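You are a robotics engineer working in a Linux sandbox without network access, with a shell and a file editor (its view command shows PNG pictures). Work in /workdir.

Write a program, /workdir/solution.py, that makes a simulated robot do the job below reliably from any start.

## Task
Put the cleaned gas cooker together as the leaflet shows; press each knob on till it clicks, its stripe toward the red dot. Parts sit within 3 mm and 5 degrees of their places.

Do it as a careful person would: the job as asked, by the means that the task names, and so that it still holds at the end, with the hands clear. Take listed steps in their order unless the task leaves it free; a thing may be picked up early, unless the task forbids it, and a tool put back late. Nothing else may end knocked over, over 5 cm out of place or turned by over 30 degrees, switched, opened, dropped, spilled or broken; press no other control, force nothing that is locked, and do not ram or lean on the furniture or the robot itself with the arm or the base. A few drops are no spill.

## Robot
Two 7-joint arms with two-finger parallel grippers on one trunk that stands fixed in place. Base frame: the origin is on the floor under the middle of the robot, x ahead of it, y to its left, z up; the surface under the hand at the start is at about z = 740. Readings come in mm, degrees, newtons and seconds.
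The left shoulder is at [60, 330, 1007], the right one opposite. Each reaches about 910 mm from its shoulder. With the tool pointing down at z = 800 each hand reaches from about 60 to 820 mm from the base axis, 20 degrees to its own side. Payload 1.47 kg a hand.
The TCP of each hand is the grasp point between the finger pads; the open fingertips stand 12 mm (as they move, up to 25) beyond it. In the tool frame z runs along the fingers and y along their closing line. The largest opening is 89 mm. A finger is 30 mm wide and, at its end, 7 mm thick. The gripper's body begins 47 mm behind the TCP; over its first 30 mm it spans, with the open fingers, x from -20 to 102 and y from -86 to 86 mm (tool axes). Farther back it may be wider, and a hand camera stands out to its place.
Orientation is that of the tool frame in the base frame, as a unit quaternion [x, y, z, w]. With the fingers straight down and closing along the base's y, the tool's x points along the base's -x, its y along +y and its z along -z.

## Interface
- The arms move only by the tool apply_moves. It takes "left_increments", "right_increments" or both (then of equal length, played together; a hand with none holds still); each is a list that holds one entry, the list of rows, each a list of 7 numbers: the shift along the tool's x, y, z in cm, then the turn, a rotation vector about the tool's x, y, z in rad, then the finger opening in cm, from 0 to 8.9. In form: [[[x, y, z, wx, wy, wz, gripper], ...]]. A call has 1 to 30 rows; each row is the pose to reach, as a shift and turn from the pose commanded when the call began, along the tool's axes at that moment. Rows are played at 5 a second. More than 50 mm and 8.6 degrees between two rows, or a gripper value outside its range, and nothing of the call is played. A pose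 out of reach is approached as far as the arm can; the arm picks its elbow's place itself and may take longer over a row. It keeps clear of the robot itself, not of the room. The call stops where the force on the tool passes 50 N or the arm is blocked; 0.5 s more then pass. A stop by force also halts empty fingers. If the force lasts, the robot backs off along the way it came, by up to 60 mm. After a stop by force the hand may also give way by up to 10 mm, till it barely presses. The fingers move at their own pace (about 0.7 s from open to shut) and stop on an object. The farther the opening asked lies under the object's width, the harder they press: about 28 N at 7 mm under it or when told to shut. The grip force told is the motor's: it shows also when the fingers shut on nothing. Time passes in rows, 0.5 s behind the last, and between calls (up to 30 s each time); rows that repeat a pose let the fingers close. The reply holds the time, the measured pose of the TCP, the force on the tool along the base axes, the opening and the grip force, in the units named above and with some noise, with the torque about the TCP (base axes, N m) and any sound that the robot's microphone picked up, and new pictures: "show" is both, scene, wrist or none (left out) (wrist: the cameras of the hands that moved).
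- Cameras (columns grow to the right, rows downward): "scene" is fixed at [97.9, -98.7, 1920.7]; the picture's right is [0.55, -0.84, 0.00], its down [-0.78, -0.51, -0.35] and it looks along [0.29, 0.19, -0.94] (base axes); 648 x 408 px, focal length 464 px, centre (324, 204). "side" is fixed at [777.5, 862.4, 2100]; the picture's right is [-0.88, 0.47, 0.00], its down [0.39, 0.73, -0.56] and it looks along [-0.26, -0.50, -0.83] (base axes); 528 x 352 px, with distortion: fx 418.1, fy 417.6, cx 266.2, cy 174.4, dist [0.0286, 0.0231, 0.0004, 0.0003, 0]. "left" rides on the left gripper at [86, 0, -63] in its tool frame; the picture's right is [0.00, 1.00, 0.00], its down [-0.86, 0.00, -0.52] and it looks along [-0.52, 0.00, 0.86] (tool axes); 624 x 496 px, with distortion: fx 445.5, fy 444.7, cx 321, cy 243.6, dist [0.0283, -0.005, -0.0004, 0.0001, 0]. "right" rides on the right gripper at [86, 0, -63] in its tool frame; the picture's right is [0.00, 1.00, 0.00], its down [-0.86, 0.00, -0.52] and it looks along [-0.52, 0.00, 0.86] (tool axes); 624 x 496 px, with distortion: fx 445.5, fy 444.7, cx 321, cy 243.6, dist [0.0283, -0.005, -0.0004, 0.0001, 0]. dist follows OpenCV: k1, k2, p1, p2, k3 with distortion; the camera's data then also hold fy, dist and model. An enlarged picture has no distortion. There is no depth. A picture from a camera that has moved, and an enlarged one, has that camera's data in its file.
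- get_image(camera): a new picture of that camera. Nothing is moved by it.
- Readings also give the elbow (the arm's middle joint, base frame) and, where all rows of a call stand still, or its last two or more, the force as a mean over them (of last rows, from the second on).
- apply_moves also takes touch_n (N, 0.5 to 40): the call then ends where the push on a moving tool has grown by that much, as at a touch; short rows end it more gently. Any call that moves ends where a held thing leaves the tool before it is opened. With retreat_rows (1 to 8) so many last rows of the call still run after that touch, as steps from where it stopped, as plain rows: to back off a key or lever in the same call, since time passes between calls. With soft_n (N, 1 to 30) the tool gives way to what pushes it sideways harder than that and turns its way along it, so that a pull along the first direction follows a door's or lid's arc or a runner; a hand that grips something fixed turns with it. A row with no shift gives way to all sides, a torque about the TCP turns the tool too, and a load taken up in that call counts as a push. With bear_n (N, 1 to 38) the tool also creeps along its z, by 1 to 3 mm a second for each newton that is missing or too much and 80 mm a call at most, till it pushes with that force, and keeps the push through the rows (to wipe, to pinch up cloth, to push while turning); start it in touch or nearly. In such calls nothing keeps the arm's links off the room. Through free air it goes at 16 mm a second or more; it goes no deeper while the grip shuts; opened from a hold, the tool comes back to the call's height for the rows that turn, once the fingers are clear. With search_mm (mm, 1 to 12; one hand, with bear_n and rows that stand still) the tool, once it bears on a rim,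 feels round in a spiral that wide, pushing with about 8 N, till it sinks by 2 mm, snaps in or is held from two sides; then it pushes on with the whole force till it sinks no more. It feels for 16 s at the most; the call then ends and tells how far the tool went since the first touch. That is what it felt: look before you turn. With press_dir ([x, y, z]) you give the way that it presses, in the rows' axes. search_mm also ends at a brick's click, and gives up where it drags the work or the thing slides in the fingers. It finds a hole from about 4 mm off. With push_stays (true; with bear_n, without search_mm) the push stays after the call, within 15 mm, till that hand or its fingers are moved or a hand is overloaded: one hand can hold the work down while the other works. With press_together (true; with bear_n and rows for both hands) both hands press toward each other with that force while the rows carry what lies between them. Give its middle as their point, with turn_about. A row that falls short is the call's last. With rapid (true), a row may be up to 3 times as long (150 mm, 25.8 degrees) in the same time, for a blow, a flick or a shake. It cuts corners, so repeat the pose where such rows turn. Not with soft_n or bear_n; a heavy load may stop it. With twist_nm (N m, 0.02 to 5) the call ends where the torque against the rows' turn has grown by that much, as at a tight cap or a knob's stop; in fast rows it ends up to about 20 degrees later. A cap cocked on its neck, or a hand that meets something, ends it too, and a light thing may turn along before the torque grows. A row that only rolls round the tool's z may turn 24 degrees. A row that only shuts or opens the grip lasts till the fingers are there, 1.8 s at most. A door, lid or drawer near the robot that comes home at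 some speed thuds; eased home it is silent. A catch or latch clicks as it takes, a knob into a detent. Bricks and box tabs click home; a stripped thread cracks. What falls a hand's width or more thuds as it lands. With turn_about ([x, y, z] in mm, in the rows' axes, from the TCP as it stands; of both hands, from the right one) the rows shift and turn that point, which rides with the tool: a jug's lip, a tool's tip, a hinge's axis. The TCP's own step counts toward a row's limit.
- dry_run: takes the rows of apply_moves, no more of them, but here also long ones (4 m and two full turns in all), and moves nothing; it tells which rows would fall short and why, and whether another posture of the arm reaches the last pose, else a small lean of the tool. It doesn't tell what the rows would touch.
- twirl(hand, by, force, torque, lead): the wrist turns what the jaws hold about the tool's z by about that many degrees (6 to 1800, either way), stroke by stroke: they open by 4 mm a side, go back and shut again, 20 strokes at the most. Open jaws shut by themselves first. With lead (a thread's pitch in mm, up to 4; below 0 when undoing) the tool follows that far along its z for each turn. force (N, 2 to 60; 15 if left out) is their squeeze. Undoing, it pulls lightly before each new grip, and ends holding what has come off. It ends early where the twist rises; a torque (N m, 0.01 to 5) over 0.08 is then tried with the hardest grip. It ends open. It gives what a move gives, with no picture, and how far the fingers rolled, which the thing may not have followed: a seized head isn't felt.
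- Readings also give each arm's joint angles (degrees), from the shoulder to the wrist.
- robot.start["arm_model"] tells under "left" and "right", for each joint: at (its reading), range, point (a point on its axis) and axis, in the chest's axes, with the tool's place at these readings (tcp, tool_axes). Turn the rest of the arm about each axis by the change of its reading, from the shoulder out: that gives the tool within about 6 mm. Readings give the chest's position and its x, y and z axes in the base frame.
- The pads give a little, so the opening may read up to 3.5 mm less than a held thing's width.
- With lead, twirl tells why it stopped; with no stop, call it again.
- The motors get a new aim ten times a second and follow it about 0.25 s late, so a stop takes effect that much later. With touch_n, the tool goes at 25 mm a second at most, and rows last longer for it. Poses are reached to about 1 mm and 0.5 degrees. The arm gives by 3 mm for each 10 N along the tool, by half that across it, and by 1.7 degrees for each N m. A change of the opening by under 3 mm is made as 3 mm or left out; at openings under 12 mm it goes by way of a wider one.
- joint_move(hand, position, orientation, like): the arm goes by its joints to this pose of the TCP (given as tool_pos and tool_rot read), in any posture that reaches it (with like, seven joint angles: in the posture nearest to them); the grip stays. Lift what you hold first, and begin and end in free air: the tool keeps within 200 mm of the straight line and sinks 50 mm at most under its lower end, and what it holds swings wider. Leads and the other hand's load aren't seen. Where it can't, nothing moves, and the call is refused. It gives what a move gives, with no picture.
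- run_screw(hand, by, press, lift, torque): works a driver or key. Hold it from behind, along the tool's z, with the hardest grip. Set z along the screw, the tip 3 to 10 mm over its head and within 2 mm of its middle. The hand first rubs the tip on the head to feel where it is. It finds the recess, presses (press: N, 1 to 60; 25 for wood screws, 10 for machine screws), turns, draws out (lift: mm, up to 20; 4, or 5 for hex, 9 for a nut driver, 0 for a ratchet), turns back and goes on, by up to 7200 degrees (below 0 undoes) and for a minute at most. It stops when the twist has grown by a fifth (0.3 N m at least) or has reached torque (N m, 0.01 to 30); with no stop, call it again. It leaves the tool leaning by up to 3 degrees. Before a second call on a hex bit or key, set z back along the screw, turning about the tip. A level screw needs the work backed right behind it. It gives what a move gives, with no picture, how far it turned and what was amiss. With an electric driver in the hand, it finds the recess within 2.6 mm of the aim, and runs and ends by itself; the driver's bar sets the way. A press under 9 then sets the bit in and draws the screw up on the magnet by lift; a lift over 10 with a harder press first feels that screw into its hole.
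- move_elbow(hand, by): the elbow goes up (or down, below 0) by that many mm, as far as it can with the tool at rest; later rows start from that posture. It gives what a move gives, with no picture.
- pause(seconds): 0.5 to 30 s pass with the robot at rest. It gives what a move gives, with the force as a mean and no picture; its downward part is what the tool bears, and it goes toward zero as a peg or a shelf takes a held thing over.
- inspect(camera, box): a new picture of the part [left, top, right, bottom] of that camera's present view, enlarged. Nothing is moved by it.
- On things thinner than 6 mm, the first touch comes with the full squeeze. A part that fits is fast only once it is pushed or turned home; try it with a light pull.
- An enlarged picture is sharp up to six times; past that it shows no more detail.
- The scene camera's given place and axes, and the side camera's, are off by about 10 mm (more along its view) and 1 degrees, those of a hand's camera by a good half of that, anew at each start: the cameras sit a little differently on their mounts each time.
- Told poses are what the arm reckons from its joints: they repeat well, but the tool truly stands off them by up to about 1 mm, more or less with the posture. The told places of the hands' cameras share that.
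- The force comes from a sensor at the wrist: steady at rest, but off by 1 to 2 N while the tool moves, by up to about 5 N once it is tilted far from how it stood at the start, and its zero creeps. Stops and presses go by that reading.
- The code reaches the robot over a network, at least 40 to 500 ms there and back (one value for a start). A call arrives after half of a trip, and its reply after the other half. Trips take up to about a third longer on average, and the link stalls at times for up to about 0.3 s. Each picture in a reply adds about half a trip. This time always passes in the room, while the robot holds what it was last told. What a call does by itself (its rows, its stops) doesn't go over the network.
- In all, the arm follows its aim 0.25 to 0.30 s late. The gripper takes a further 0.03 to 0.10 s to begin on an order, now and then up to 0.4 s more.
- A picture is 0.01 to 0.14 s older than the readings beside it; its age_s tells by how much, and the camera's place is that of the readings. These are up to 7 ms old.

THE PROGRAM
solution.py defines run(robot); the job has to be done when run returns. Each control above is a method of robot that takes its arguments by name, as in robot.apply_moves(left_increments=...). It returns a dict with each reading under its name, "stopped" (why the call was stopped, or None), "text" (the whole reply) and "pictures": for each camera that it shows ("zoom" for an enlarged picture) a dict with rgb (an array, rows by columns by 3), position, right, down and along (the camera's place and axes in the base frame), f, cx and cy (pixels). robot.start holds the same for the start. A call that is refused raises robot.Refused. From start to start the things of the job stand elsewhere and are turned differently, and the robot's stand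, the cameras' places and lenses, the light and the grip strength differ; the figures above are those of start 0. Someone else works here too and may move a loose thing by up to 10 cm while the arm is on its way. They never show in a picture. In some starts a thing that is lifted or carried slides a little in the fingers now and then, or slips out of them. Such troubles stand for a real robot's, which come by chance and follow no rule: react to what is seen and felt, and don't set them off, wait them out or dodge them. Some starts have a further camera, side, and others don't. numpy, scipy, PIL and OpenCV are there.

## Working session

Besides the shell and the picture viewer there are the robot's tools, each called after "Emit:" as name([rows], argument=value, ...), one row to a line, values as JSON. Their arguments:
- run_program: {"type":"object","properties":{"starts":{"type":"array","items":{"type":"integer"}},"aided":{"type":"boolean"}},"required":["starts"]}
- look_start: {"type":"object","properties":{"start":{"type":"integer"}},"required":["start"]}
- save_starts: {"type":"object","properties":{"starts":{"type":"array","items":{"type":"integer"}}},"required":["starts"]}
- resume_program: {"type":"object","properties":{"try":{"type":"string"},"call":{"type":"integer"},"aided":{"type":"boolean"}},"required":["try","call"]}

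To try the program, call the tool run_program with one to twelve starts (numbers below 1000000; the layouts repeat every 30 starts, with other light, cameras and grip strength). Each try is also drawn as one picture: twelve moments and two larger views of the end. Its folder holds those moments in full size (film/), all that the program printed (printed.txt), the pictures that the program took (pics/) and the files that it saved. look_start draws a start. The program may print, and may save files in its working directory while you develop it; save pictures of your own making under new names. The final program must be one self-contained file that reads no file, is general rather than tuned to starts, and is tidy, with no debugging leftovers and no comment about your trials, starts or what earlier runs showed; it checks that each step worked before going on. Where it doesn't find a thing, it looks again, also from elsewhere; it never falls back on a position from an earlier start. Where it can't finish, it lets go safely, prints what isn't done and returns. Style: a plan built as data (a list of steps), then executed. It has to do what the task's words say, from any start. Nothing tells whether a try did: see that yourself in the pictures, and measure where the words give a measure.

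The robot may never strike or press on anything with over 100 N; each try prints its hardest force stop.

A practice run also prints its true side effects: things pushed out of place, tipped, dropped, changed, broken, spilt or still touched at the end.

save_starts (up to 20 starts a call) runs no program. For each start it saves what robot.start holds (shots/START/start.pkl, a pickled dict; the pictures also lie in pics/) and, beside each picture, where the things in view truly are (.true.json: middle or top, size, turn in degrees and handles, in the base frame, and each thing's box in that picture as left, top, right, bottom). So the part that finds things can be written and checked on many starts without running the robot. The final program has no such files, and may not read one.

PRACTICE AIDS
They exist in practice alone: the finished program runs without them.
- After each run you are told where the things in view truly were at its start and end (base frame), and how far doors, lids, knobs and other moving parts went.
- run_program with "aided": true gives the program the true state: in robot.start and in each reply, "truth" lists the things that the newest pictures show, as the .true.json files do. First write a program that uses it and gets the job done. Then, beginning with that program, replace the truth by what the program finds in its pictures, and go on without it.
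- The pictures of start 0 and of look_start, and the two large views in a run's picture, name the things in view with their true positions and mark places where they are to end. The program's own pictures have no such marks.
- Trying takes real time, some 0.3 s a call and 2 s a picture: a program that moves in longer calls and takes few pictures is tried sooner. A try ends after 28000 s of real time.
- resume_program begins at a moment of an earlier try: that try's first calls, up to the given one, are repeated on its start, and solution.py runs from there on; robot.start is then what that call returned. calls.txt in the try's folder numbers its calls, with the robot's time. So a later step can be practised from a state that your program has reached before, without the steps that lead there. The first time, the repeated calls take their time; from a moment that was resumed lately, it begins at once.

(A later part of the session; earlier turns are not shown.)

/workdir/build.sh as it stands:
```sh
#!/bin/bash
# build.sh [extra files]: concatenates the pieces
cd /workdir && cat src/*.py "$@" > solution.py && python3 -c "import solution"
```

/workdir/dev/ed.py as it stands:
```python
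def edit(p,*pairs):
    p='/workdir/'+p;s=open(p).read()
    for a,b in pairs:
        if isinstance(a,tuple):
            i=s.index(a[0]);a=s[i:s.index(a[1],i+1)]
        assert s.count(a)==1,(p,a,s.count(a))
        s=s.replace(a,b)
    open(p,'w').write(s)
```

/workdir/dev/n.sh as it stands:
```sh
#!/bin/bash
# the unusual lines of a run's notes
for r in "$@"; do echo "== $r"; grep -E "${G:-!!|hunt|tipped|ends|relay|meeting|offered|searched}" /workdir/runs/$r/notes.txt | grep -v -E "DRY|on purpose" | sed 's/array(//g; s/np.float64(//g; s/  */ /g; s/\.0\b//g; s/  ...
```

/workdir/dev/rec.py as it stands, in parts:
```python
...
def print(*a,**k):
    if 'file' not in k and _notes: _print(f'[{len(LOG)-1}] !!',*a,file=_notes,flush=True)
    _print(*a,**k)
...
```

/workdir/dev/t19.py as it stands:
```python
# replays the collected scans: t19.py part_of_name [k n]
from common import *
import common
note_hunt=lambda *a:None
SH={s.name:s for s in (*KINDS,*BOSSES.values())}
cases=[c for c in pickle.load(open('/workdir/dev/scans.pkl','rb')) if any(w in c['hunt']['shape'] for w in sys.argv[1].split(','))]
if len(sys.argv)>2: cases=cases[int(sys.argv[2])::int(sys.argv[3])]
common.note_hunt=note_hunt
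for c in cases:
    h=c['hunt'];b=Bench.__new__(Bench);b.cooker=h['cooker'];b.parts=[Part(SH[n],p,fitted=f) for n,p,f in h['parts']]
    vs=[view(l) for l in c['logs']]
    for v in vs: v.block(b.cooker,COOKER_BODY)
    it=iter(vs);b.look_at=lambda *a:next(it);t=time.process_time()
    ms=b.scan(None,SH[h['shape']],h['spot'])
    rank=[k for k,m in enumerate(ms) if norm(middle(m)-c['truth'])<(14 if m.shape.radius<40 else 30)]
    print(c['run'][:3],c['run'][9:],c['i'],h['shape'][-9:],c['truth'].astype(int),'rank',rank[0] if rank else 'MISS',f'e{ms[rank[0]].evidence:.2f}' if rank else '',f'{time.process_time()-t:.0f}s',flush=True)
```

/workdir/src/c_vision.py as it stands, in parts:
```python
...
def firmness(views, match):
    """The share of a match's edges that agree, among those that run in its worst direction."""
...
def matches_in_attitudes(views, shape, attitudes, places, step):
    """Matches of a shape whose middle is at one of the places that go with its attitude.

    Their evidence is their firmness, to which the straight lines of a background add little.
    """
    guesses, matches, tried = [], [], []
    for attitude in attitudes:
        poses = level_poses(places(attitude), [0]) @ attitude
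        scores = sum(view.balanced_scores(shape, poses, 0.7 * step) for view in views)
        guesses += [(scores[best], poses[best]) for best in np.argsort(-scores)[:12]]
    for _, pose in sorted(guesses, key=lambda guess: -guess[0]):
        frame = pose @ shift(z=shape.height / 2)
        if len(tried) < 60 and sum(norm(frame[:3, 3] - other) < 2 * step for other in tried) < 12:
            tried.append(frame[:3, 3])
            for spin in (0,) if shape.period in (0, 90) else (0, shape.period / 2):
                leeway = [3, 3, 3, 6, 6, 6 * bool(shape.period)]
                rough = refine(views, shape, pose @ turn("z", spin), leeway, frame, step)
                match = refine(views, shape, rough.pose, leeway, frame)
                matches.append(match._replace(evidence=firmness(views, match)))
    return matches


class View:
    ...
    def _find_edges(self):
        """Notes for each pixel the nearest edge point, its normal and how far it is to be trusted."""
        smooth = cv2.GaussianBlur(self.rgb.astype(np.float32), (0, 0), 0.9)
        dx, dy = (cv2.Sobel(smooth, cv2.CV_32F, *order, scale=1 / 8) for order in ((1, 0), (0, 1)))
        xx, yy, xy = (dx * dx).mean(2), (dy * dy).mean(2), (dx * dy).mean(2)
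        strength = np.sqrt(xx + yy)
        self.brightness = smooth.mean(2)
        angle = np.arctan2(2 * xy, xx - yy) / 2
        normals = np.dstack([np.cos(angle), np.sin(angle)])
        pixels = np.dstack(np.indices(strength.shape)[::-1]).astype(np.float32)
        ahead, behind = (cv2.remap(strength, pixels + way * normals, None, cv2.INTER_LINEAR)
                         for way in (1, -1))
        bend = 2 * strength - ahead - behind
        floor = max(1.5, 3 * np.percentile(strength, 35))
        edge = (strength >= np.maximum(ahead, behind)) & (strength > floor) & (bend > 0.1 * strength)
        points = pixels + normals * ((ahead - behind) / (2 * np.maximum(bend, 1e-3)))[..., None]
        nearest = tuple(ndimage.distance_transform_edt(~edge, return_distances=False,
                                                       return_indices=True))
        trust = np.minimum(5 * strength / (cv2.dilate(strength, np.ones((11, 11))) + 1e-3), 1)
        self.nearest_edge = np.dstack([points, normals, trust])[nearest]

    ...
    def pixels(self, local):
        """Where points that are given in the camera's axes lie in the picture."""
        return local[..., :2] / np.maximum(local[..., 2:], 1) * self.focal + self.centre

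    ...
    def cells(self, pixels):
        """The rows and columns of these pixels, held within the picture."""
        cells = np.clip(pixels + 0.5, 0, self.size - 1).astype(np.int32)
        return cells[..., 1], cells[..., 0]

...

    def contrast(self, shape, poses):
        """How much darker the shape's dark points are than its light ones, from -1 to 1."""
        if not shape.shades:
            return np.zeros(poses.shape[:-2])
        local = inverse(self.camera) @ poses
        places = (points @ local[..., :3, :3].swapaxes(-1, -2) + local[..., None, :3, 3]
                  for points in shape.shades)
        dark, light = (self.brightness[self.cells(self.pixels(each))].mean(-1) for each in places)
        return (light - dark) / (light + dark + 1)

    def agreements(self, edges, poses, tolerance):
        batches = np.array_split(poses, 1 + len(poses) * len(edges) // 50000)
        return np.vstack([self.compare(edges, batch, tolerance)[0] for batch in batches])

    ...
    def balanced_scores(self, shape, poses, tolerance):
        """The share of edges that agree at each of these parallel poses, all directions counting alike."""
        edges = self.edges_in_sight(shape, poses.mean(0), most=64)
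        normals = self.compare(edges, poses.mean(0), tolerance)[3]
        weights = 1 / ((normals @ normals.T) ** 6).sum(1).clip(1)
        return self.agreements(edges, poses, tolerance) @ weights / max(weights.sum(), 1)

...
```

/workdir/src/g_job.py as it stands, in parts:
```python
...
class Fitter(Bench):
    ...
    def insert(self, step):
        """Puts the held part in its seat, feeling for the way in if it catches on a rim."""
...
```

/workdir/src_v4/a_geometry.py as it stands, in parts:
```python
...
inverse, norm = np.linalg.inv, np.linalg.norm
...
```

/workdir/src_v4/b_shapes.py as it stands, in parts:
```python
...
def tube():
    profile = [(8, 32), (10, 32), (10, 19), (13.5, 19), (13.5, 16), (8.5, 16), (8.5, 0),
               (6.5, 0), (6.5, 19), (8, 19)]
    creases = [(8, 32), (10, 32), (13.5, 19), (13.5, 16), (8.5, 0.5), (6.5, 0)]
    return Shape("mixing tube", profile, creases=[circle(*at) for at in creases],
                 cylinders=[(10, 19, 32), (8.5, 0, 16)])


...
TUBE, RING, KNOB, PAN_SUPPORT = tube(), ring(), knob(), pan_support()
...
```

View /workdir/v/a.png

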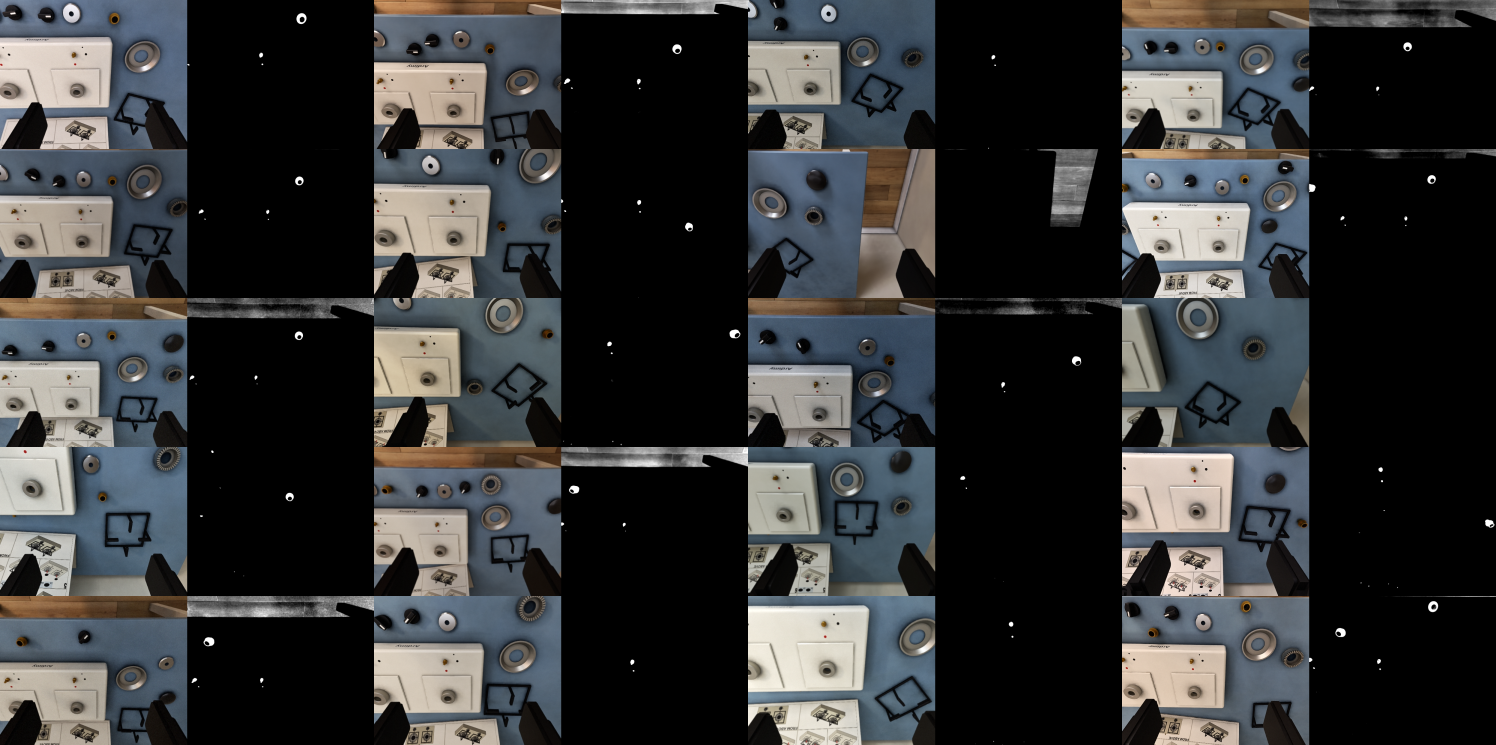

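```bash
cd /workdir && python3 - <<'E'
import sys; sys.path.insert(0,'dev')
from ed import edit
edit('src/c_vision.py',
('''        scores = sum(view.balanced_scores(shape, poses, 0.7 * step) for view in views)
''','''        scores = sum(view.balanced_scores(shape, poses, 0.7 * step) + view.tint(shape, poses)
                     for view in views)
'''),
('''                matches.append(match._replace(evidence=firmness(views, match)))
''','''                tint = np.mean([view.tint(shape, match.pose) for view in views])
                matches.append(match._replace(evidence=firmness(views, match) + 0.3 * tint))
'''),
('''        self.brightness = smooth.mean(2)
''','''        self.brightness, red, blue = smooth.mean(2), smooth[..., 0], smooth[..., 2]
        self.brass = np.clip(5 * (red - blue) / (red + blue + 20) - 1.4, 0, 1)
'''),
(('''    def contrast(self, shape, poses):''','''    def agreements('''),'''    def mean_at(self, image, points, poses):
        """The mean of an image over these points of a shape, at each of its poses."""
        local = inverse(self.camera) @ poses
        places = points @ local[..., :3, :3].swapaxes(-1, -2) + local[..., None, :3, 3]
        return image[self.cells(self.pixels(places))].mean(-1)

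    def contrast(self, shape, poses):
        """How much darker the shape's dark points are than its light ones, from -1 to 1."""
        if not shape.shades:
            return 0
        dark, light = (self.mean_at(self.brightness, points, poses) for points in shape.shades)
        return (light - dark) / (light + dark + 1)

    def tint(self, shape, poses):
        """For a tube: above zero where it would cover brass, and below zero elsewhere."""
        return self.mean_at(self.brass, shape.skin[:32], poses) - 0.4 if shape is TUBE else 0

'''),
('''    Their evidence is their firmness, to which the straight lines of a background add little.
''','''    Their evidence is their tint and their firmness, to which a background's lines add little.
'''))
E
cd dev; (timeout 560 python3 t19.py tube 0 2 > /tmp/a.txt 2>&1 & timeout 560 python3 t19.py tube 1 2 > /tmp/b.txt 2>&1; wait); paste /tmp/a.txt /tmp/b.txt | sed 's/xing tube//g'
```

```text
017 12 53  [473 -99 824] rank 0 e0.79 0s	017 12 60  [480 259 754] rank 0 e0.31 15s
017 13 47  [ 531 -178  816] rank 0 e0.40 16s	017 13 58  [ 540 -156  816] rank 0 e0.35 18s
017 13 68  [ 437 -195  752] rank 0 e0.31 14s	017 14 42  [412   7 753] rank 0 e0.20 16s
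017 14 53  [412   7 753] rank 0 e0.40 16s	017 14 60  [486  99 816] rank 0 e0.39 16s
017 15 58  [473 201 824] rank 0 e0.51 0s	020 30 32  [ 353 -205  756] rank 0 e0.71 0s
020 30 43  [387 282 754] rank 0 e0.43 13s	021 49 32  [399 153 753] rank 0 e0.18 17s
021 49 44  [399 153 753] rank 0 e0.34 15s	021 49 50  [399 153 753] rank 0 e0.37 15s
021 49 56  [399 153 753] rank 0 e0.38 16s	021 49 72  [576 201 824] rank 0 e0.74 0s
021 49 83  [579 200 824] rank 0 e0.32 16s	021 49 94  [579 200 824] rank 0 e0.31 23s
024 60 34  [ 348 -128  756] rank 0 e0.73 0s	024 64 35  [431 346 756] rank 0 e0.75 1s
025 5 46  [581 121 827] rank 0 e0.55 15s	025 6 34  [ 315 -184  754] rank MISS  18s
025 6 43  [ 315 -184  754] rank 0 e0.50 18s	025 6 55  [ 310 -206  753] rank 0 e0.34 15s
025 7 49  [538 208 826] rank 0 e0.47 15s	025 9 36  [366  26 756] rank 0 e0.65 16s
025 9 48  [286  13 753] rank 0 e0.37 15s	027 3 46  [538 263 753] rank 0 e0.24 19s
027 3 51  [538 263 753] rank 0 e0.34 17s	027 3 70  [ 608 -179  754] rank 0 e0.32 19s
027 4 34  [571 386 753] rank 0 e0.22 20s	027 4 36  [571 386 753] rank 0 e0.33 21s
027 4 52  [610 -99 754] rank 1 e0.25 19s	027 8 35  [655 343 754] rank 0 e0.37 17s
027 8 57  [ 511 -169  754] rank 0 e0.20 18s	027 8 62  [ 511 -169  754] rank 0 e0.22 17s
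027 8 72  [ 511 -169  754] rank 0 e0.40 18s	027 8 83  [510 108 816] rank 0 e0.41 18s
027 8 88  [510 108 816] rank 0 e0.44 17s	
```

```bash
cd /workdir/dev; (python3 t19.py knob,cap,crown,bowl,pan 0 2 > /tmp/a.txt 2>&1 & python3 t19.py knob,cap,crown,bowl,pan 1 2 > /tmp/b.txt 2>&1; wait); cat /tmp/a.txt /tmp/b.txt | wc -l; cat /tmp/a.txt /tmp/b.txt | grep -v 'rank 0'
```

```text
Still running in the background as job /tmp/bash_jobs.1000/34a45ea42e0d (pid 7358).
```

```bash
cat /tmp/a.txt /tmp/b.txt | wc -l; cat /tmp/a.txt /tmp/b.txt | grep -v 'rank 0'; tail -3 /tmp/a.txt; cat /tmp/a.txt /tmp/b.txt | awk '{t=$NF+0; n[$5$4]+=1; s[$5$4]+=t} END {for (k in n) print k, n[k], s[k]/n[k]}'
```

```text
94
017 12 83 ner crown [424 335 753] rank MISS  40s
017 15 93 urner cap [428 317 765] rank MISS  44s
017 15 123 knob ring [321   0 764] rank MISS  18s
017 15 91 urner cap [428 317 765] rank MISS  45s
025 9 80 urner cap [395 401 748] rank 0 e0.59 0s
025 9 107 knob ring [278  65 744] rank 0 e0.35 19s
025 9 134 knob [338 -45 753] rank 0 e0.63 4s
crownner 16 12.3125
[445knob 1 4
supportn 15 106.8
[258knob 1 113
[278knob 1 4
[344knob 1 4
bowldrip 13 5.76923
[446knob 1 4
[277knob 1 110
[356knob 1 113
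[377knob 1 117
ringknob 18 14.4444
[265knob 1 115
[338knob 1 4
capurner 22 12.2273
```

```bash
cd /workdir && ./build.sh dev/rec.py && rm -rf runs/01[0-6]_*/pics runs/00*/pics
```

```text
(no output)
```

Emit:
run_program(starts=[67,68,69,70,71,72,73,74], aided=true)

```text
start 67: the program ran to its end; ended at 717 s after 403 calls; force stops 0; side effects: none; picture: runs/028_start67/film.png
truly, at the start (base frame, mm): small drip bowl middle [410.0, 400.0, 747.0], turned -90.0 degrees; brass mixing tube middle [352.0, 278.0, 756.0], turned -2.0 degrees; small burner crown middle [533.0, -158.0, 753.0], turned 66.0 degrees; small burner cap middle [478.0, -403.0, 748.0], turned 138.0 degrees; pan support middle [708.0, 483.0, 770.0], turned 71.0 degrees; chrome knob ring middle [382.0, 211.0, 744.0], turned -122.0 degrees; large drip bowl middle [386.0, -216.0, 747.0], turned 96.0 degrees; brass mixing tube middle [381.0, -101.0, 756.0], turned 111.0 degrees; large burner crown middle [373.0, 515.0, 753.0], turned 153.0 degrees; large burner cap middle [528.0, 392.0, 748.0], turned 43.0 degrees; pan support middle [705.0, -269.0, 770.0], turned -138.0 degrees; chrome knob ring middle [362.0, -8.0, 744.0], turned -72.0 degrees; gas knob middle [360.0, 111.0, 753.0], turned -160.0 degrees; gas knob middle [320.0, 397.0, 753.0], turned 169.0 degrees; two-ring gas cooker middle [555.0, 100.0, 782.0], turned -90.0 degrees
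truly, at the end (base frame, mm): small drip bowl middle [572.0, 199.0, 813.0], turned -126.0 degrees; brass mixing tube middle [573.0, 200.0, 824.0], turned -2.0 degrees; small burner crown middle [573.0, 200.0, 830.0], turned 103.0 degrees; small burner cap middle [574.0, 200.0, 844.0], turned -161.0 degrees; pan support middle [573.0, 200.0, 832.0], turned 90.0 degrees; chrome knob ring middle [461.0, 200.0, 806.0], turned 22.0 degrees; large drip bowl middle [573.0, 1.0, 813.0], turned 109.0 degrees; brass mixing tube middle [573.0, 0.0, 824.0], turned 111.0 degrees; large burner crown middle [573.0, 0.0, 830.0], turned 90.0 degrees; large burner cap middle [572.0, 0.0, 844.0], turned -5.0 degrees; pan support middle [573.0, 0.0, 832.0], turned 180.0 degrees; chrome knob ring middle [461.0, 0.0, 806.0], turned -35.0 degrees; gas knob middle [461.0, 200.0, 824.0], turned -90.0 degrees; gas knob middle [461.0, 0.0, 824.0], turned -90.0 degrees
cpu 92 pictures 82

start 68: the program ran to its end; ended at 1008 s after 459 calls; force stops 0; side effects: none; picture: runs/028_start68/film.png
truly, at the start (base frame, mm): small drip bowl middle [516.0, 418.0, 747.0], turned -80.0 degrees; brass mixing tube middle [391.0, 335.0, 756.0], turned -149.0 degrees; small burner crown middle [494.0, -361.0, 753.0], turned -80.0 degrees; small burner cap middle [384.0, -177.0, 748.0], turned -74.0 degrees; pan support middle [730.0, 465.0, 770.0], turned -4.0 degrees; chrome knob ring middle [411.0, 247.0, 744.0], turned 109.0 degrees; large drip bowl middle [508.0, -214.0, 747.0], turned 176.0 degrees; brass mixing tube middle [501.0, -486.0, 756.0], turned -5.0 degrees; large burner crown middle [533.0, 567.0, 753.0], turned -113.0 degrees; large burner cap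 middle [419.0, 536.0, 748.0], turned -93.0 degrees; pan support middle [745.0, -244.0, 770.0], turned -35.0 degrees; chrome knob ring middle [388.0, -62.0, 744.0], turned 109.0 degrees; gas knob middle [430.0, 134.0, 753.0], turned 173.0 degrees; gas knob middle [446.0, 7.0, 753.0], turned -2.0 degrees; two-ring gas cooker middle [605.0, 100.0, 782.0], turned -90.0 degrees
truly, at the end (base frame, mm): small drip bowl middle [624.0, 199.0, 813.0], turned -103.0 degrees; brass mixing tube middle [623.0, 0.0, 824.0], turned 175.0 degrees; small burner crown middle [624.0, 200.0, 830.0], turned -40.0 degrees; small burner cap middle [623.0, 201.0, 844.0], turned -27.0 degrees; pan support middle [622.0, 200.0, 832.0], turned 0.0 degrees; chrome knob ring middle [511.0, 201.0, 806.0], turned 96.0 degrees; large drip bowl middle [624.0, 0.0, 813.0], turned -147.0 degrees; brass mixing tube middle [624.0, 200.0, 824.0], turned 63.0 degrees; large burner crown middle [623.0, 0.0, 830.0], turned -168.0 degrees; large burner cap middle [622.0, 0.0, 844.0], turned -153.0 degrees; pan support middle [623.0, 1.0, 832.0], turned 0.0 degrees; chrome knob ring middle [511.0, 1.0, 806.0], turned 146.0 degrees; gas knob middle [511.0, 200.0, 824.0], turned -90.0 degrees; gas knob middle [511.0, 0.0, 824.0], turned -90.0 degrees
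small burner crown: stopped in row 6 (right hand): the held thing left the tool; the commanded pose is now the measured one
cpu 122 pictures 92

start 69: the program ran to its end; ended at 1235 s after 393 calls; force stops 0; side effects: cooker large tube on the floor; picture: runs/028_start69/film.png
truly, at the start (base frame, mm): small drip bowl middle [341.0, 474.0, 747.0], turned -109.0 degrees; brass mixing tube middle [393.0, 612.0, 756.0], turned 128.0 degrees; small burner crown middle [382.0, -410.0, 753.0], turned -177.0 degrees; small burner cap middle [354.0, -258.0, 748.0], turned -165.0 degrees; pan support middle [606.0, 575.0, 770.0], turned -34.0 degrees; chrome knob ring middle [313.0, 195.0, 744.0], turned -6.0 degrees; large drip bowl middle [360.0, -150.0, 747.0], turned -90.0 degrees; brass mixing tube middle [276.0, -51.0, 756.0], turned -50.0 degrees; large burner crown middle [600.0, 401.0, 753.0], turned -99.0 degrees; large burner cap middle [306.0, 665.0, 748.0], turned -148.0 degrees; pan support middle [515.0, -244.0, 770.0], turned 90.0 degrees; chrome knob ring middle [326.0, 42.0, 744.0], turned -165.0 degrees; gas knob middle [338.0, -45.0, 753.0], turned 152.0 degrees; gas knob middle [299.0, 110.0, 753.0], turned -7.0 degrees; two-ring gas cooker middle [505.0, 150.0, 782.0], turned -90.0 degrees; gas cooker leaflet middle [815.0, 92.0, 873.0], turned -84.0 degrees
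truly, at the end (base frame, mm): small drip bowl middle [523.0, 250.0, 813.0], turned -145.0 degrees; brass mixing tube middle [524.0, 50.0, 824.0], turned 56.0 degrees; small burner crown middle [382.0, -410.0, 753.0], turned -177.0 degrees; small burner cap middle [354.0, -258.0, 748.0], turned -165.0 degrees; pan support middle [606.0, 575.0, 770.0], turned -34.0 degrees; chrome knob ring middle [313.0, 195.0, 744.0], turned -6.0 degrees; large drip bowl middle [523.0, 51.0, 813.0], turned -114.0 degrees; brass mixing tube middle [309.0, -17.0, 14.0], turned -25.0 degrees; large burner crown middle [600.0, 401.0, 753.0], turned -99.0 degrees; large burner cap middle [306.0, 665.0, 748.0], turned -148.0 degrees; pan support middle [515.0, -244.0, 770.0], turned 90.0 degrees; chrome knob ring middle [326.0, 42.0, 744.0], turned -165.0 degrees; gas knob middle [364.0, -64.0, 753.0], turned 59.0 degrees; gas knob middle [299.0, 110.0, 753.0], turned -7.0 degrees
mixing tube: stopped in row 9 (right hand): the held thing left the tool; the commanded pose is now the measured one
mixing tube: stopped in row 6 (left hand): the held thing left the tool; the commanded pose is now the measured one
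mixing tube: it was not found
Not done: the mixing tube of the small burner
Not done: the large burner crown of the large burner
Not done: the small burner crown of the small burner
Not done: the small burner cap of the small burner
Not done: the large burner cap of the large burner
Not done: the pan support of the small burner
Not done: the pan support of the large burner
Not done: the knob ring of the large burner
Not done: the knob ring of the small burner
Not done: the knob of the small burner
Not done: the knob of the large burner
cpu 438 pictures 90

start 70: the program ran to its end; ended at 907 s after 442 calls; force stops 0; side effects: none; picture: runs/028_start70/film.png
truly, at the start (base frame, mm): small drip bowl middle [603.0, 274.0, 747.0], turned -89.0 degrees; brass mixing tube middle [513.0, 304.0, 756.0], turned -39.0 degrees; small burner crown middle [482.0, -492.0, 753.0], turned 133.0 degrees; small burner cap middle [573.0, -441.0, 748.0], turned -35.0 degrees; pan support middle [783.0, 333.0, 770.0], turned -35.0 degrees; chrome knob ring middle [479.0, 241.0, 744.0], turned 8.0 degrees; large drip bowl middle [526.0, -284.0, 747.0], turned -4.0 degrees; brass mixing tube middle [626.0, -247.0, 756.0], turned -172.0 degrees; large burner crown middle [663.0, 504.0, 753.0], turned 47.0 degrees; large burner cap middle [488.0, 521.0, 748.0], turned 87.0 degrees; pan support middle [844.0, -361.0, 770.0], turned 6.0 degrees; chrome knob ring middle [464.0, -150.0, 744.0], turned -109.0 degrees; gas knob middle [473.0, 64.0, 753.0], turned 106.0 degrees; gas knob middle [451.0, -26.0, 753.0], turned -145.0 degrees; two-ring gas cooker middle [655.0, 0.0, 782.0], turned -90.0 degrees
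truly, at the end (base frame, mm): small drip bowl middle [674.0, 100.0, 813.0], turned -101.0 degrees; brass mixing tube middle [673.0, 100.0, 824.0], turned -63.0 degrees; small burner crown middle [673.0, 101.0, 830.0], turned -167.0 degrees; small burner cap middle [673.0, 101.0, 844.0], turned 13.0 degrees; pan support middle [673.0, 100.0, 832.0], turned 0.0 degrees; chrome knob ring middle [561.0, 101.0, 806.0], turned 7.0 degrees; large drip bowl middle [673.0, -99.0, 813.0], turned 21.0 degrees; brass mixing tube middle [673.0, -99.0, 824.0], turned 160.0 degrees; large burner crown middle [674.0, -100.0, 830.0], turned 0.0 degrees; large burner cap middle [674.0, -100.0, 844.0], turned 27.0 degrees; pan support middle [673.0, -100.0, 832.0], turned 0.0 degrees; chrome knob ring middle [561.0, -99.0, 806.0], turned -97.0 degrees; gas knob middle [561.0, 100.0, 824.0], turned -90.0 degrees; gas knob middle [561.0, -100.0, 824.0], turned -90.0 degrees
knob: stopped in row 8 (right hand): the held thing left the tool; the commanded pose is now the measured one
cpu 217 pictures 95

start 71: the program ran to its end; ended at 775 s after 399 calls; force stops 0; side effects: none; picture: runs/028_start71/film.png
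truly, at the start (base frame, mm): small drip bowl middle [411.0, 416.0, 747.0], turned 142.0 degrees; brass mixing tube middle [299.0, 577.0, 756.0], turned -46.0 degrees; small burner crown middle [438.0, -386.0, 753.0], turned -167.0 degrees; small burner cap middle [286.0, -382.0, 748.0], turned -74.0 degrees; pan support middle [718.0, 445.0, 770.0], turned -37.0 degrees; chrome knob ring middle [323.0, 217.0, 744.0], turned 56.0 degrees; large drip bowl middle [378.0, -189.0, 747.0], turned 94.0 degrees; brass mixing tube middle [479.0, -197.0, 756.0], turned 97.0 degrees; large burner crown middle [489.0, 566.0, 753.0], turned -143.0 degrees; large burner cap middle [331.0, 657.0, 748.0], turned 128.0 degrees; pan support middle [695.0, -229.0, 770.0], turned -176.0 degrees; chrome knob ring middle [326.0, -24.0, 744.0], turned -76.0 degrees; gas knob middle [304.0, 143.0, 753.0], turned -147.0 degrees; gas knob middle [337.0, 73.0, 753.0], turned 54.0 degrees; two-ring gas cooker middle [505.0, 100.0, 782.0], turned -90.0 degrees; gas cooker leaflet middle [825.0, 101.0, 873.0], turned -90.0 degrees
truly, at the end (base frame, mm): small drip bowl middle [524.0, 200.0, 813.0], turned 105.0 degrees; brass mixing tube middle [523.0, 200.0, 824.0], turned -107.0 degrees; small burner crown middle [524.0, 200.0, 830.0], turned -102.0 degrees; small burner cap middle [524.0, 200.0, 844.0], turned 117.0 degrees; pan support middle [523.0, 200.0, 832.0], turned 0.0 degrees; chrome knob ring middle [411.0, 200.0, 806.0], turned 80.0 degrees; large drip bowl middle [523.0, 0.0, 813.0], turned 107.0 degrees; brass mixing tube middle [523.0, 0.0, 824.0], turned 121.0 degrees; large burner crown middle [522.0, 0.0, 830.0], turned 157.0 degrees; large burner cap middle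 [523.0, -1.0, 844.0], turned 43.0 degrees; pan support middle [523.0, 0.0, 832.0], turned 180.0 degrees; chrome knob ring middle [411.0, 0.0, 806.0], turned -63.0 degrees; gas knob middle [411.0, 200.0, 824.0], turned -90.0 degrees; gas knob middle [411.0, 0.0, 824.0], turned -90.0 degrees
cpu 91 pictures 82

start 72: the program ran to its end; ended at 1029 s after 473 calls; force stops 0; side effects: none; picture: runs/028_start72/film.png
truly, at the start (base frame, mm): small drip bowl middle [307.0, 292.0, 747.0], turned -154.0 degrees; brass mixing tube middle [517.0, 283.0, 756.0], turned -144.0 degrees; small burner crown middle [410.0, -441.0, 753.0], turned -71.0 degrees; small burner cap middle [299.0, -432.0, 748.0], turned 65.0 degrees; pan support middle [658.0, 374.0, 770.0], turned 91.0 degrees; chrome knob ring middle [426.0, 248.0, 744.0], turned 11.0 degrees; large drip bowl middle [373.0, -299.0, 747.0], turned -74.0 degrees; brass mixing tube middle [262.0, -203.0, 756.0], turned -125.0 degrees; large burner crown middle [409.0, 452.0, 753.0], turned 76.0 degrees; large burner cap middle [270.0, 420.0, 748.0], turned 96.0 degrees; pan support middle [570.0, -373.0, 770.0], turned 113.0 degrees; chrome knob ring middle [237.0, -130.0, 744.0], turned 64.0 degrees; gas knob middle [264.0, 61.0, 753.0], turned 166.0 degrees; gas knob middle [258.0, -53.0, 753.0], turned -36.0 degrees; two-ring gas cooker middle [455.0, 0.0, 782.0], turned -90.0 degrees; gas cooker leaflet middle [754.0, -29.0, 873.0], turned -94.0 degrees
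truly, at the end (base frame, mm): small drip bowl middle [473.0, 100.0, 813.0], turned -154.0 degrees; brass mixing tube middle [473.0, 101.0, 824.0], turned -168.0 degrees; small burner crown middle [473.0, 101.0, 830.0], turned 0.0 degrees; small burner cap middle [473.0, 101.0, 844.0], turned 137.0 degrees; pan support middle [472.0, 101.0, 832.0], turned 90.0 degrees; chrome knob ring middle [361.0, 101.0, 806.0], turned -73.0 degrees; large drip bowl middle [473.0, -99.0, 813.0], turned -65.0 degrees; brass mixing tube middle [472.0, -100.0, 824.0], turned -137.0 degrees; large burner crown middle [473.0, -100.0, 830.0], turned 11.0 degrees; large burner cap middle [473.0, -99.0, 844.0], turned 0.0 degrees; pan support middle [472.0, -99.0, 832.0], turned 90.0 degrees; chrome knob ring middle [361.0, -99.0, 806.0], turned 27.0 degrees; gas knob middle [361.0, 100.0, 824.0], turned -90.0 degrees; gas knob middle [361.0, -100.0, 824.0], turned -90.0 degrees
large burner crown: stopped in row 6 (left hand): the held thing left the tool; the commanded pose is now the measured one
large burner cap: stopped in row 9 (left hand): the held thing left the tool; the commanded pose is now the measured one
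cpu 181 pictures 101

start 73: the program ran to its end; ended at 788 s after 415 calls; force stops 0; side effects: none; picture: runs/028_start73/film.png
truly, at the start (base frame, mm): small drip bowl middle [518.0, 252.0, 747.0], turned -94.0 degrees; brass mixing tube middle [412.0, -104.0, 756.0], turned 171.0 degrees; small burner crown middle [480.0, -557.0, 753.0], turned -175.0 degrees; small burner cap middle [488.0, -474.0, 748.0], turned -104.0 degrees; pan support middle [684.0, 327.0, 770.0], turned 6.0 degrees; chrome knob ring middle [421.0, 73.0, 744.0], turned -87.0 degrees; large drip bowl middle [494.0, -360.0, 747.0], turned -92.0 degrees; brass mixing tube middle [440.0, -228.0, 756.0], turned -69.0 degrees; large burner crown middle [393.0, 223.0, 753.0], turned 29.0 degrees; large burner cap middle [471.0, 459.0, 748.0], turned 129.0 degrees; pan support middle [708.0, -369.0, 770.0], turned 97.0 degrees; chrome knob ring middle [415.0, -170.0, 744.0], turned 176.0 degrees; gas knob middle [420.0, -1.0, 753.0], turned -128.0 degrees; gas knob middle [405.0, 141.0, 753.0], turned -125.0 degrees; two-ring gas cooker middle [605.0, -50.0, 782.0], turned -90.0 degrees
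truly, at the end (base frame, mm): small drip bowl middle [624.0, 50.0, 813.0], turned -118.0 degrees; brass mixing tube middle [624.0, 51.0, 824.0], turned -165.0 degrees; small burner crown middle [623.0, 51.0, 830.0], turned -102.0 degrees; small burner cap middle [623.0, 50.0, 844.0], turned -44.0 degrees; pan support middle [622.0, 50.0, 832.0], turned 0.0 degrees; chrome knob ring middle [511.0, 50.0, 806.0], turned -63.0 degrees; large drip bowl middle [624.0, -149.0, 813.0], turned -56.0 degrees; brass mixing tube middle [623.0, -150.0, 824.0], turned -82.0 degrees; large burner crown middle [623.0, -150.0, 830.0], turned -11.0 degrees; large burner cap middle [622.0, -150.0, 844.0], turned 81.0 degrees; pan support middle [622.0, -150.0, 832.0], turned 90.0 degrees; chrome knob ring middle [511.0, -149.0, 806.0], turned 152.0 degrees; gas knob middle [511.0, 50.0, 824.0], turned -90.0 degrees; gas knob middle [511.0, -150.0, 824.0], turned -90.0 degrees
cpu 92 pictures 86

start 74: the program ran to its end; ended at 804 s after 434 calls; force stops 0; side effects: none; picture: runs/028_start74/film.png
truly, at the start (base frame, mm): small drip bowl middle [481.0, 444.0, 747.0], turned 85.0 degrees; brass mixing tube middle [391.0, 9.0, 756.0], turned -127.0 degrees; small burner crown middle [389.0, -117.0, 753.0], turned -110.0 degrees; small burner cap middle [489.0, -379.0, 748.0], turned 5.0 degrees; pan support middle [632.0, 477.0, 770.0], turned -2.0 degrees; chrome knob ring middle [367.0, 273.0, 744.0], turned -124.0 degrees; large drip bowl middle [528.0, -203.0, 747.0], turned -106.0 degrees; large burner crown middle [571.0, 634.0, 753.0], turned 162.0 degrees; large burner cap middle [429.0, 603.0, 748.0], turned 3.0 degrees; pan support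 middle [722.0, -235.0, 770.0], turned 24.0 degrees; chrome knob ring middle [327.0, -27.0, 744.0], turned 81.0 degrees; gas knob middle [345.0, 198.0, 753.0], turned 79.0 degrees; gas knob middle [377.0, 84.0, 753.0], turned 89.0 degrees; two-ring gas cooker middle [555.0, 150.0, 782.0], turned -90.0 degrees
truly, at the end (base frame, mm): small drip bowl middle [573.0, 250.0, 813.0], turned 48.0 degrees; brass mixing tube middle [573.0, 50.0, 824.0], turned -128.0 degrees; small burner crown middle [573.0, 250.0, 830.0], turned -65.0 degrees; small burner cap middle [573.0, 250.0, 844.0], turned 174.0 degrees; pan support middle [572.0, 250.0, 832.0], turned 0.0 degrees; chrome knob ring middle [461.0, 250.0, 806.0], turned -148.0 degrees; large drip bowl middle [573.0, 51.0, 813.0], turned -94.0 degrees; large burner crown middle [573.0, 50.0, 830.0], turned 101.0 degrees; large burner cap middle [573.0, 50.0, 844.0], turned -57.0 degrees; pan support middle [573.0, 50.0, 832.0], turned 0.0 degrees; chrome knob ring middle [461.0, 50.0, 806.0], turned 45.0 degrees; gas knob middle [461.0, 50.0, 824.0], turned -90.0 degrees; gas knob middle [461.0, 250.0, 824.0], turned -89.0 degrees
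cpu 115 pictures 92
```

```bash
cd /workdir && G='.' W=190 dev/n.sh 028_start69 | sed -n '14,50p'
```

```text
[29] see large bowl share 0.80 seen 0.86 [-0.1 -0.2 0. 0. 0. -0. ]
[29] gripped 5.6 [ 0.1 0.1 0.3 -0. 0.1 0.1]
[30] held large bowl share 0.76 seen 0.82 [ 0.5 -0.1 -0. 0.1 0.2 0. ]
[30] lowered [-0.5 -0.8 -0.4 0.1 -0.2 -0.1] [0.2, 0.1, 1.5]
[30] in [-0.5 -0.8 -0.4 0.1 -0.2 -0.1] None
[31] seat0 large bowl share 0.66 seen 0.89 [-0.4 -0.1 0. 0. 0. 0. ]
[31] seat1 large bowl share 0.71 seen 0.89 [-0.3 -0.6 -0.5 0. 0. 0. ]
[31] direct mixing tube right [275.1 -50.9 740.6] 0
[32] see mixing tube share 0.78 seen 1.00 [-0.1 -0.4 0. 0. 0. 0. ]
[33] see mixing tube share 0.84 seen 1.00 [ 0. -0.1 0. 0. 0. 0. ]
[33] gripped 19.6 [ 0.2 0.3 -0.5 0.4 -0. -0.7]
[33] !! mixing tube: stopped in row 9 (right hand): the held thing left the tool; the commanded pose is now the measured one
[33] DROP mixing tube [357.2 -18.2 831.9]
[34] follow cooker share 0.77 seen 1.00 [0.2 0.2 0. 0. 0. 0. ]
[36] hunt mixing tube [357.2 -18.2 770.6] scan [[264. 22. 752.] l70 e0.36, [265. 21. 752.] l109 e0.28] truth [[393, 612, 756], [265, 22, 753]]
[39] hunt mixing tube [263.8 22.3 751.8] examine [[264. 22. 753.] l71 e0.53, [265. 22. 753.] l116 e0.35] truth [[393, 612, 756], [265, 22, 753]]
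[39] direct mixing tube left [392. 611.1 740.6] 0
[40] see mixing tube share 0.74 seen 1.00 [-0.4 0.1 0. 0. 0. -0. ]
[41] see mixing tube share 0.79 seen 1.00 [ 0.1 -0. 0. 0. 0. -0. ]
[41] gripped 20 [-0.3 0.3 -0.2 0.2 0.2 0.3]
[42] held mixing tube share 0.79 seen 0.64 [-1.4 0.2 -1.2 0.3 0.5 0. ]
[42] lowered [ 0.6 -0.4 0.4 0. 0.2 -0.4] [0.4, 1, 0.1]
[42] in [ 0.6 -0.4 0.4 0. 0.2 -0.4] None
[43] seat0 mixing tube share 0.73 seen 1.00 [ 0.8 -0.3 0. 0. 0. -0. ]
[43] seat1 mixing tube share 0.71 seen 1.00 [ 0.5 -0.2 -0.8 0.3 -0.5 -0. ]
[43] tipped mixing tube left [250.5 29. 748.6] 75
[44] see mixing tube share 0.72 seen 1.00 [ 0. 0.1 0. 0. -0. 0. ]
[45] see mixing tube share 0.70 seen 0.94 [ 0. -0.1 0. 0. -0. 0. ]
[45] gripped 16.8 [ 0.5 0.9 -0.2 -0.2 0.1 0.1]
[45] !! mixing tube: stopped in row 6 (left hand): the held thing left the tool; the commanded pose is now the measured one
[45] DROP mixing tube [294.9 43. 793.9]
[46] follow cooker share 0.77 seen 1.00 [-0.3 -0.2 0. 0. 0. 0. ]
[48] hunt mixing tube [294.9 43. 770.6] scan [] truth [[524, 50, 824], [309, -17, 14]]
[50] hunt mixing tube [304.2 39.5 770.6] scan [] truth [[524, 50, 824], [309, -17, 14]]
[52] hunt mixing tube [304. 259.5 770.6] scan [] truth [[524, 50, 824], [309, -17, 14]]
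[54] hunt mixing tube [ 304.5 -180.5 770.6] scan [] truth [[524, 50, 824], [309, -17, 14]]
[56] hunt mixing tube [524.2 39.8 770.6] scan [[519. 51. 842.] l170 e0.28, [524. 46. 836.] l140 e-0.13] truth [[524, 50, 824], [309, -17, 14]]
```

View /workdir/runs/028_start69/film.png

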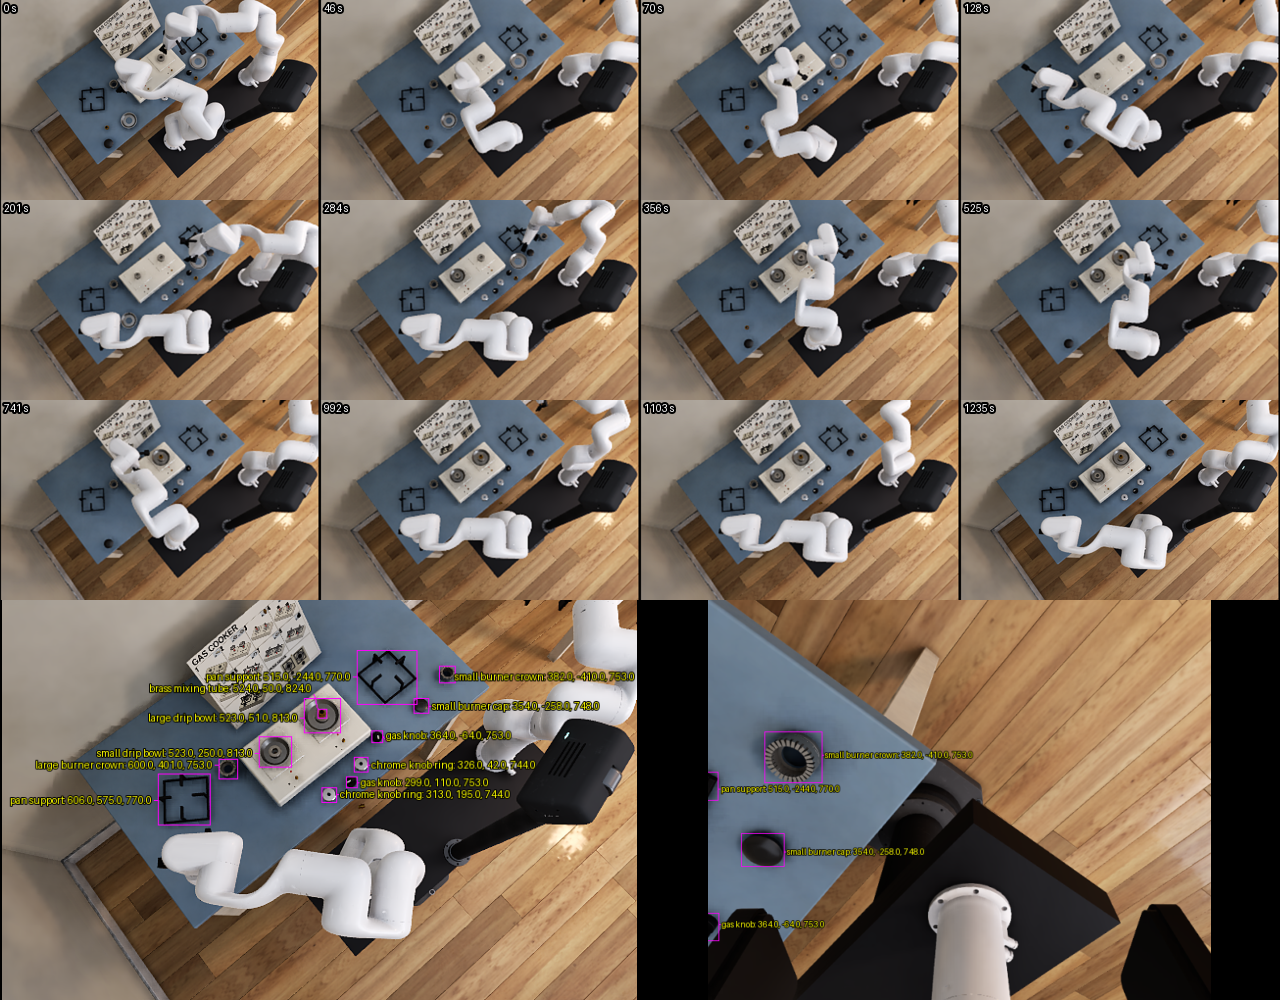

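```bash
cd /workdir && cat > dev/t22.py <<'E'
import re,glob,numpy as np,ast,collections
R=collections.defaultdict(list)
for f in sorted(glob.glob('/workdir/runs/*/notes.txt')):
    run=f.split('/')[-2];lines=open(f).read().split('\n');ck=None
    for i,l in enumerate(lines):
        m=re.match(r'\[\d+\] cooker \[(.*?)\]',l)
        if m: ck=np.array(m.group(1).split(),float)
        m=re.match(r'\[\d+\] DROP (.*?) \[(.*?)\]',l)
        if not m: continue
        p=np.array(m.group(2).split(),float);nat='purpose' not in lines[i-1]
        T=None
        for l2 in lines[i+1:i+12]:
            if 'DROP' in l2 or 'direct' in l2: break
            if 'hunt' in l2 and 'truth' in l2:
                try: t=ast.literal_eval(l2.split('truth ')[1])
                except Exception: continue
                if t: T=np.array(t);break
        if T is None: R[m.group(1).split()[-1]].append((run,nat,p-ck,None));continue
        seated=[t for t in T if not (abs(t[0]-ck[0]-18)<3 and abs(abs(t[1]-ck[1])-100)<3) and not(abs(t[0]-ck[0]+94)<3 and abs(abs(t[1]-ck[1])-100)<3)] or T
        t=min(seated,key=lambda t:np.linalg.norm((t-p)[:2]))
        R[m.group(1).split()[-1]].append((run,nat,p-ck,t-ck))
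for k,v in R.items():
    print(k,len(v))
    print('   ',' | '.join(f"{'N' if n else ''}({p[0]:.0f},{p[1]:.0f}) h{p[2]-(t[2] if t is not None and t[2]>-100 else -50):.0f} "+('?' if t is None else 'FLOOR' if t[2]<-100 else f"d{np.linalg.norm((t-p)[:2]):.0f} x{t[0]:.0f}") for r,n,p,t in sorted(v,key=lambda a:a[2][0])))
E
python3 dev/t22.py
```

```text
cap 23
    (-174,446) h36 d35 x-186 | (-145,391) h36 d40 x-156 | (-144,314) h35 d36 x-158 | (-143,372) h36 d52 x-163 | N(-133,286) h50 d79 x-155 | (-104,247) h77 d7 x-110 | N(-87,-203) h68 ? | N(-86,274) h57 ? | (-79,-235) h75 d61 x-64 | (-74,-259) h74 d30 x-78 | N(-73,19) h84 ? | N(-53,-95) h44 d42 x-67 | (-46,-128) h52 d24 x-67 | N(-46,-291) h44 d38 x-42 | (-22,198) h95 d18 x-26 | (-18,38) h55 d51 x-55 | (-14,-102) h43 d59 x-25 | (-5,96) h58 d73 x-18 | (18,99) h34 d38 x-9 | N(30,402) h36 d40 x36 | N(31,370) h37 d75 x28 | N(33,404) h36 d40 x34 | N(34,395) h36 d47 x36
crown 17
    N(-197,277) h38 d36 x-211 | N(-149,289) h42 ? | (-118,123) h94 FLOOR | N(-98,-405) h36 d53 x-120 | (-49,-142) h42 d40 x-60 | N(-47,312) h37 d87 x-61 | N(-39,384) h37 d73 x-48 | (-32,-363) h36 d50 x-35 | N(-29,291) h52 d44 x-30 | (-27,277) h66 d56 x-34 | (-20,27) h40 d48 x-42 | N(-6,301) h37 d72 x-12 | N(-1,199) h99 d57 x-5 | (15,43) h29 d38 x5 | (18,100) h40 d1 x18 | (19,-42) h49 d32 x20 | (63,252) h50 d19 x74
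bowl 12
    (-86,230) h80 d47 x-128 | (-77,-288) h65 d10 x-78 | (-63,-287) h67 d11 x-65 | (-51,-177) h83 d92 x-85 | (-29,188) h58 d37 x-38 | (-27,195) h84 d97 x-73 | (-20,-174) h66 d66 x-37 | (6,-120) h29 d41 x-20 | N(16,100) h22 d25 x35 | (17,100) h36 d1 x17 | (19,100) h37 d1 x20 | N(19,100) h23 d18 x2
tube 22
    N(-209,-107) h41 FLOOR | N(-200,-175) h41 d7 x-206 | N(-167,187) h47 d11 x-174 | N(-162,198) h68 d33 x-168 | N(-147,-168) h79 d101 x-239 | (-137,-116) h83 d84 x-218 | (-132,-240) h61 d68 x-145 | N(-132,352) h37 d64 x-164 | (-106,-150) h77 d42 x-138 | (-98,-171) h80 d121 x-140 | (-96,-126) h82 d49 x-142 | (-92,0) h33 d56 x-68 | (-81,-140) h98 d102 x-141 | (-75,-118) h32 d15 x-66 | N(-67,-102) h95 d110 x-168 | (-56,-130) h35 d39 x-92 | (-4,-110) h42 d72 x-74 | (17,100) h32 d2 x19 | (17,100) h31 d30 x26 | (18,-99) h102 d385 x62 | (18,100) h33 d37 x-18 | (29,272) h46 d14 x26
support 15
    (17,100) h37 d12 x18 | (18,101) h31 d23 x21 | (18,-100) h38 d53 x29 | (22,116) h34 d49 x32 | (40,204) h95 d41 x53 | (42,-236) h94 d53 x20 | (53,-268) h89 d50 x51 | (54,-222) h68 d46 x56 | (54,354) h62 d30 x50 | (59,280) h83 d28 x58 | (62,-332) h63 d25 x63 | (78,-374) h36 d30 x108 | N(81,362) h37 d54 x136 | N(82,361) h40 d30 x111 | N(95,326) h43 d59 x154
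ring 17
    (-194,-88) h75 d28 x-222 | (-192,160) h75 d13 x-203 | N(-165,-115) h99 d11 x-176 | (-161,-112) h94 d9 x-170 | (-141,-109) h98 d11 x-133 | (-139,-66) h104 d28 x-163 | (-114,-27) h170 d125 x-233 | (-110,-95) h74 d15 x-123 | (-95,100) h37 d2 x-94 | (-94,-100) h99 d112 x-207 | (-94,-100) h99 d238 x-192 | (-94,99) h135 d121 x-214 | N(-94,-100) h107 d223 x-175 | (-94,100) h116 d42 x-131 | (-94,-100) h99 d87 x-180 | N(-93,99) h26 d2 x-94 | N(-37,234) h82 d11 x-31
knob 11
    (-192,24) h38 d14 x-198 | N(-189,198) h21 d39 x-196 | (-165,-53) h79 d26 x-178 | N(-154,9) h76 d43 x-176 | N(-142,-69) h94 d41 x-154 | (-136,-156) h85 d31 x-160 | (-119,-35) h87 d141 x-179 | (-104,81) h32 d15 x-109 | (-100,98) h95 d135 x-190 | (-95,-100) h99 d158 x-235 | (-94,-99) h99 d82 x-151
```

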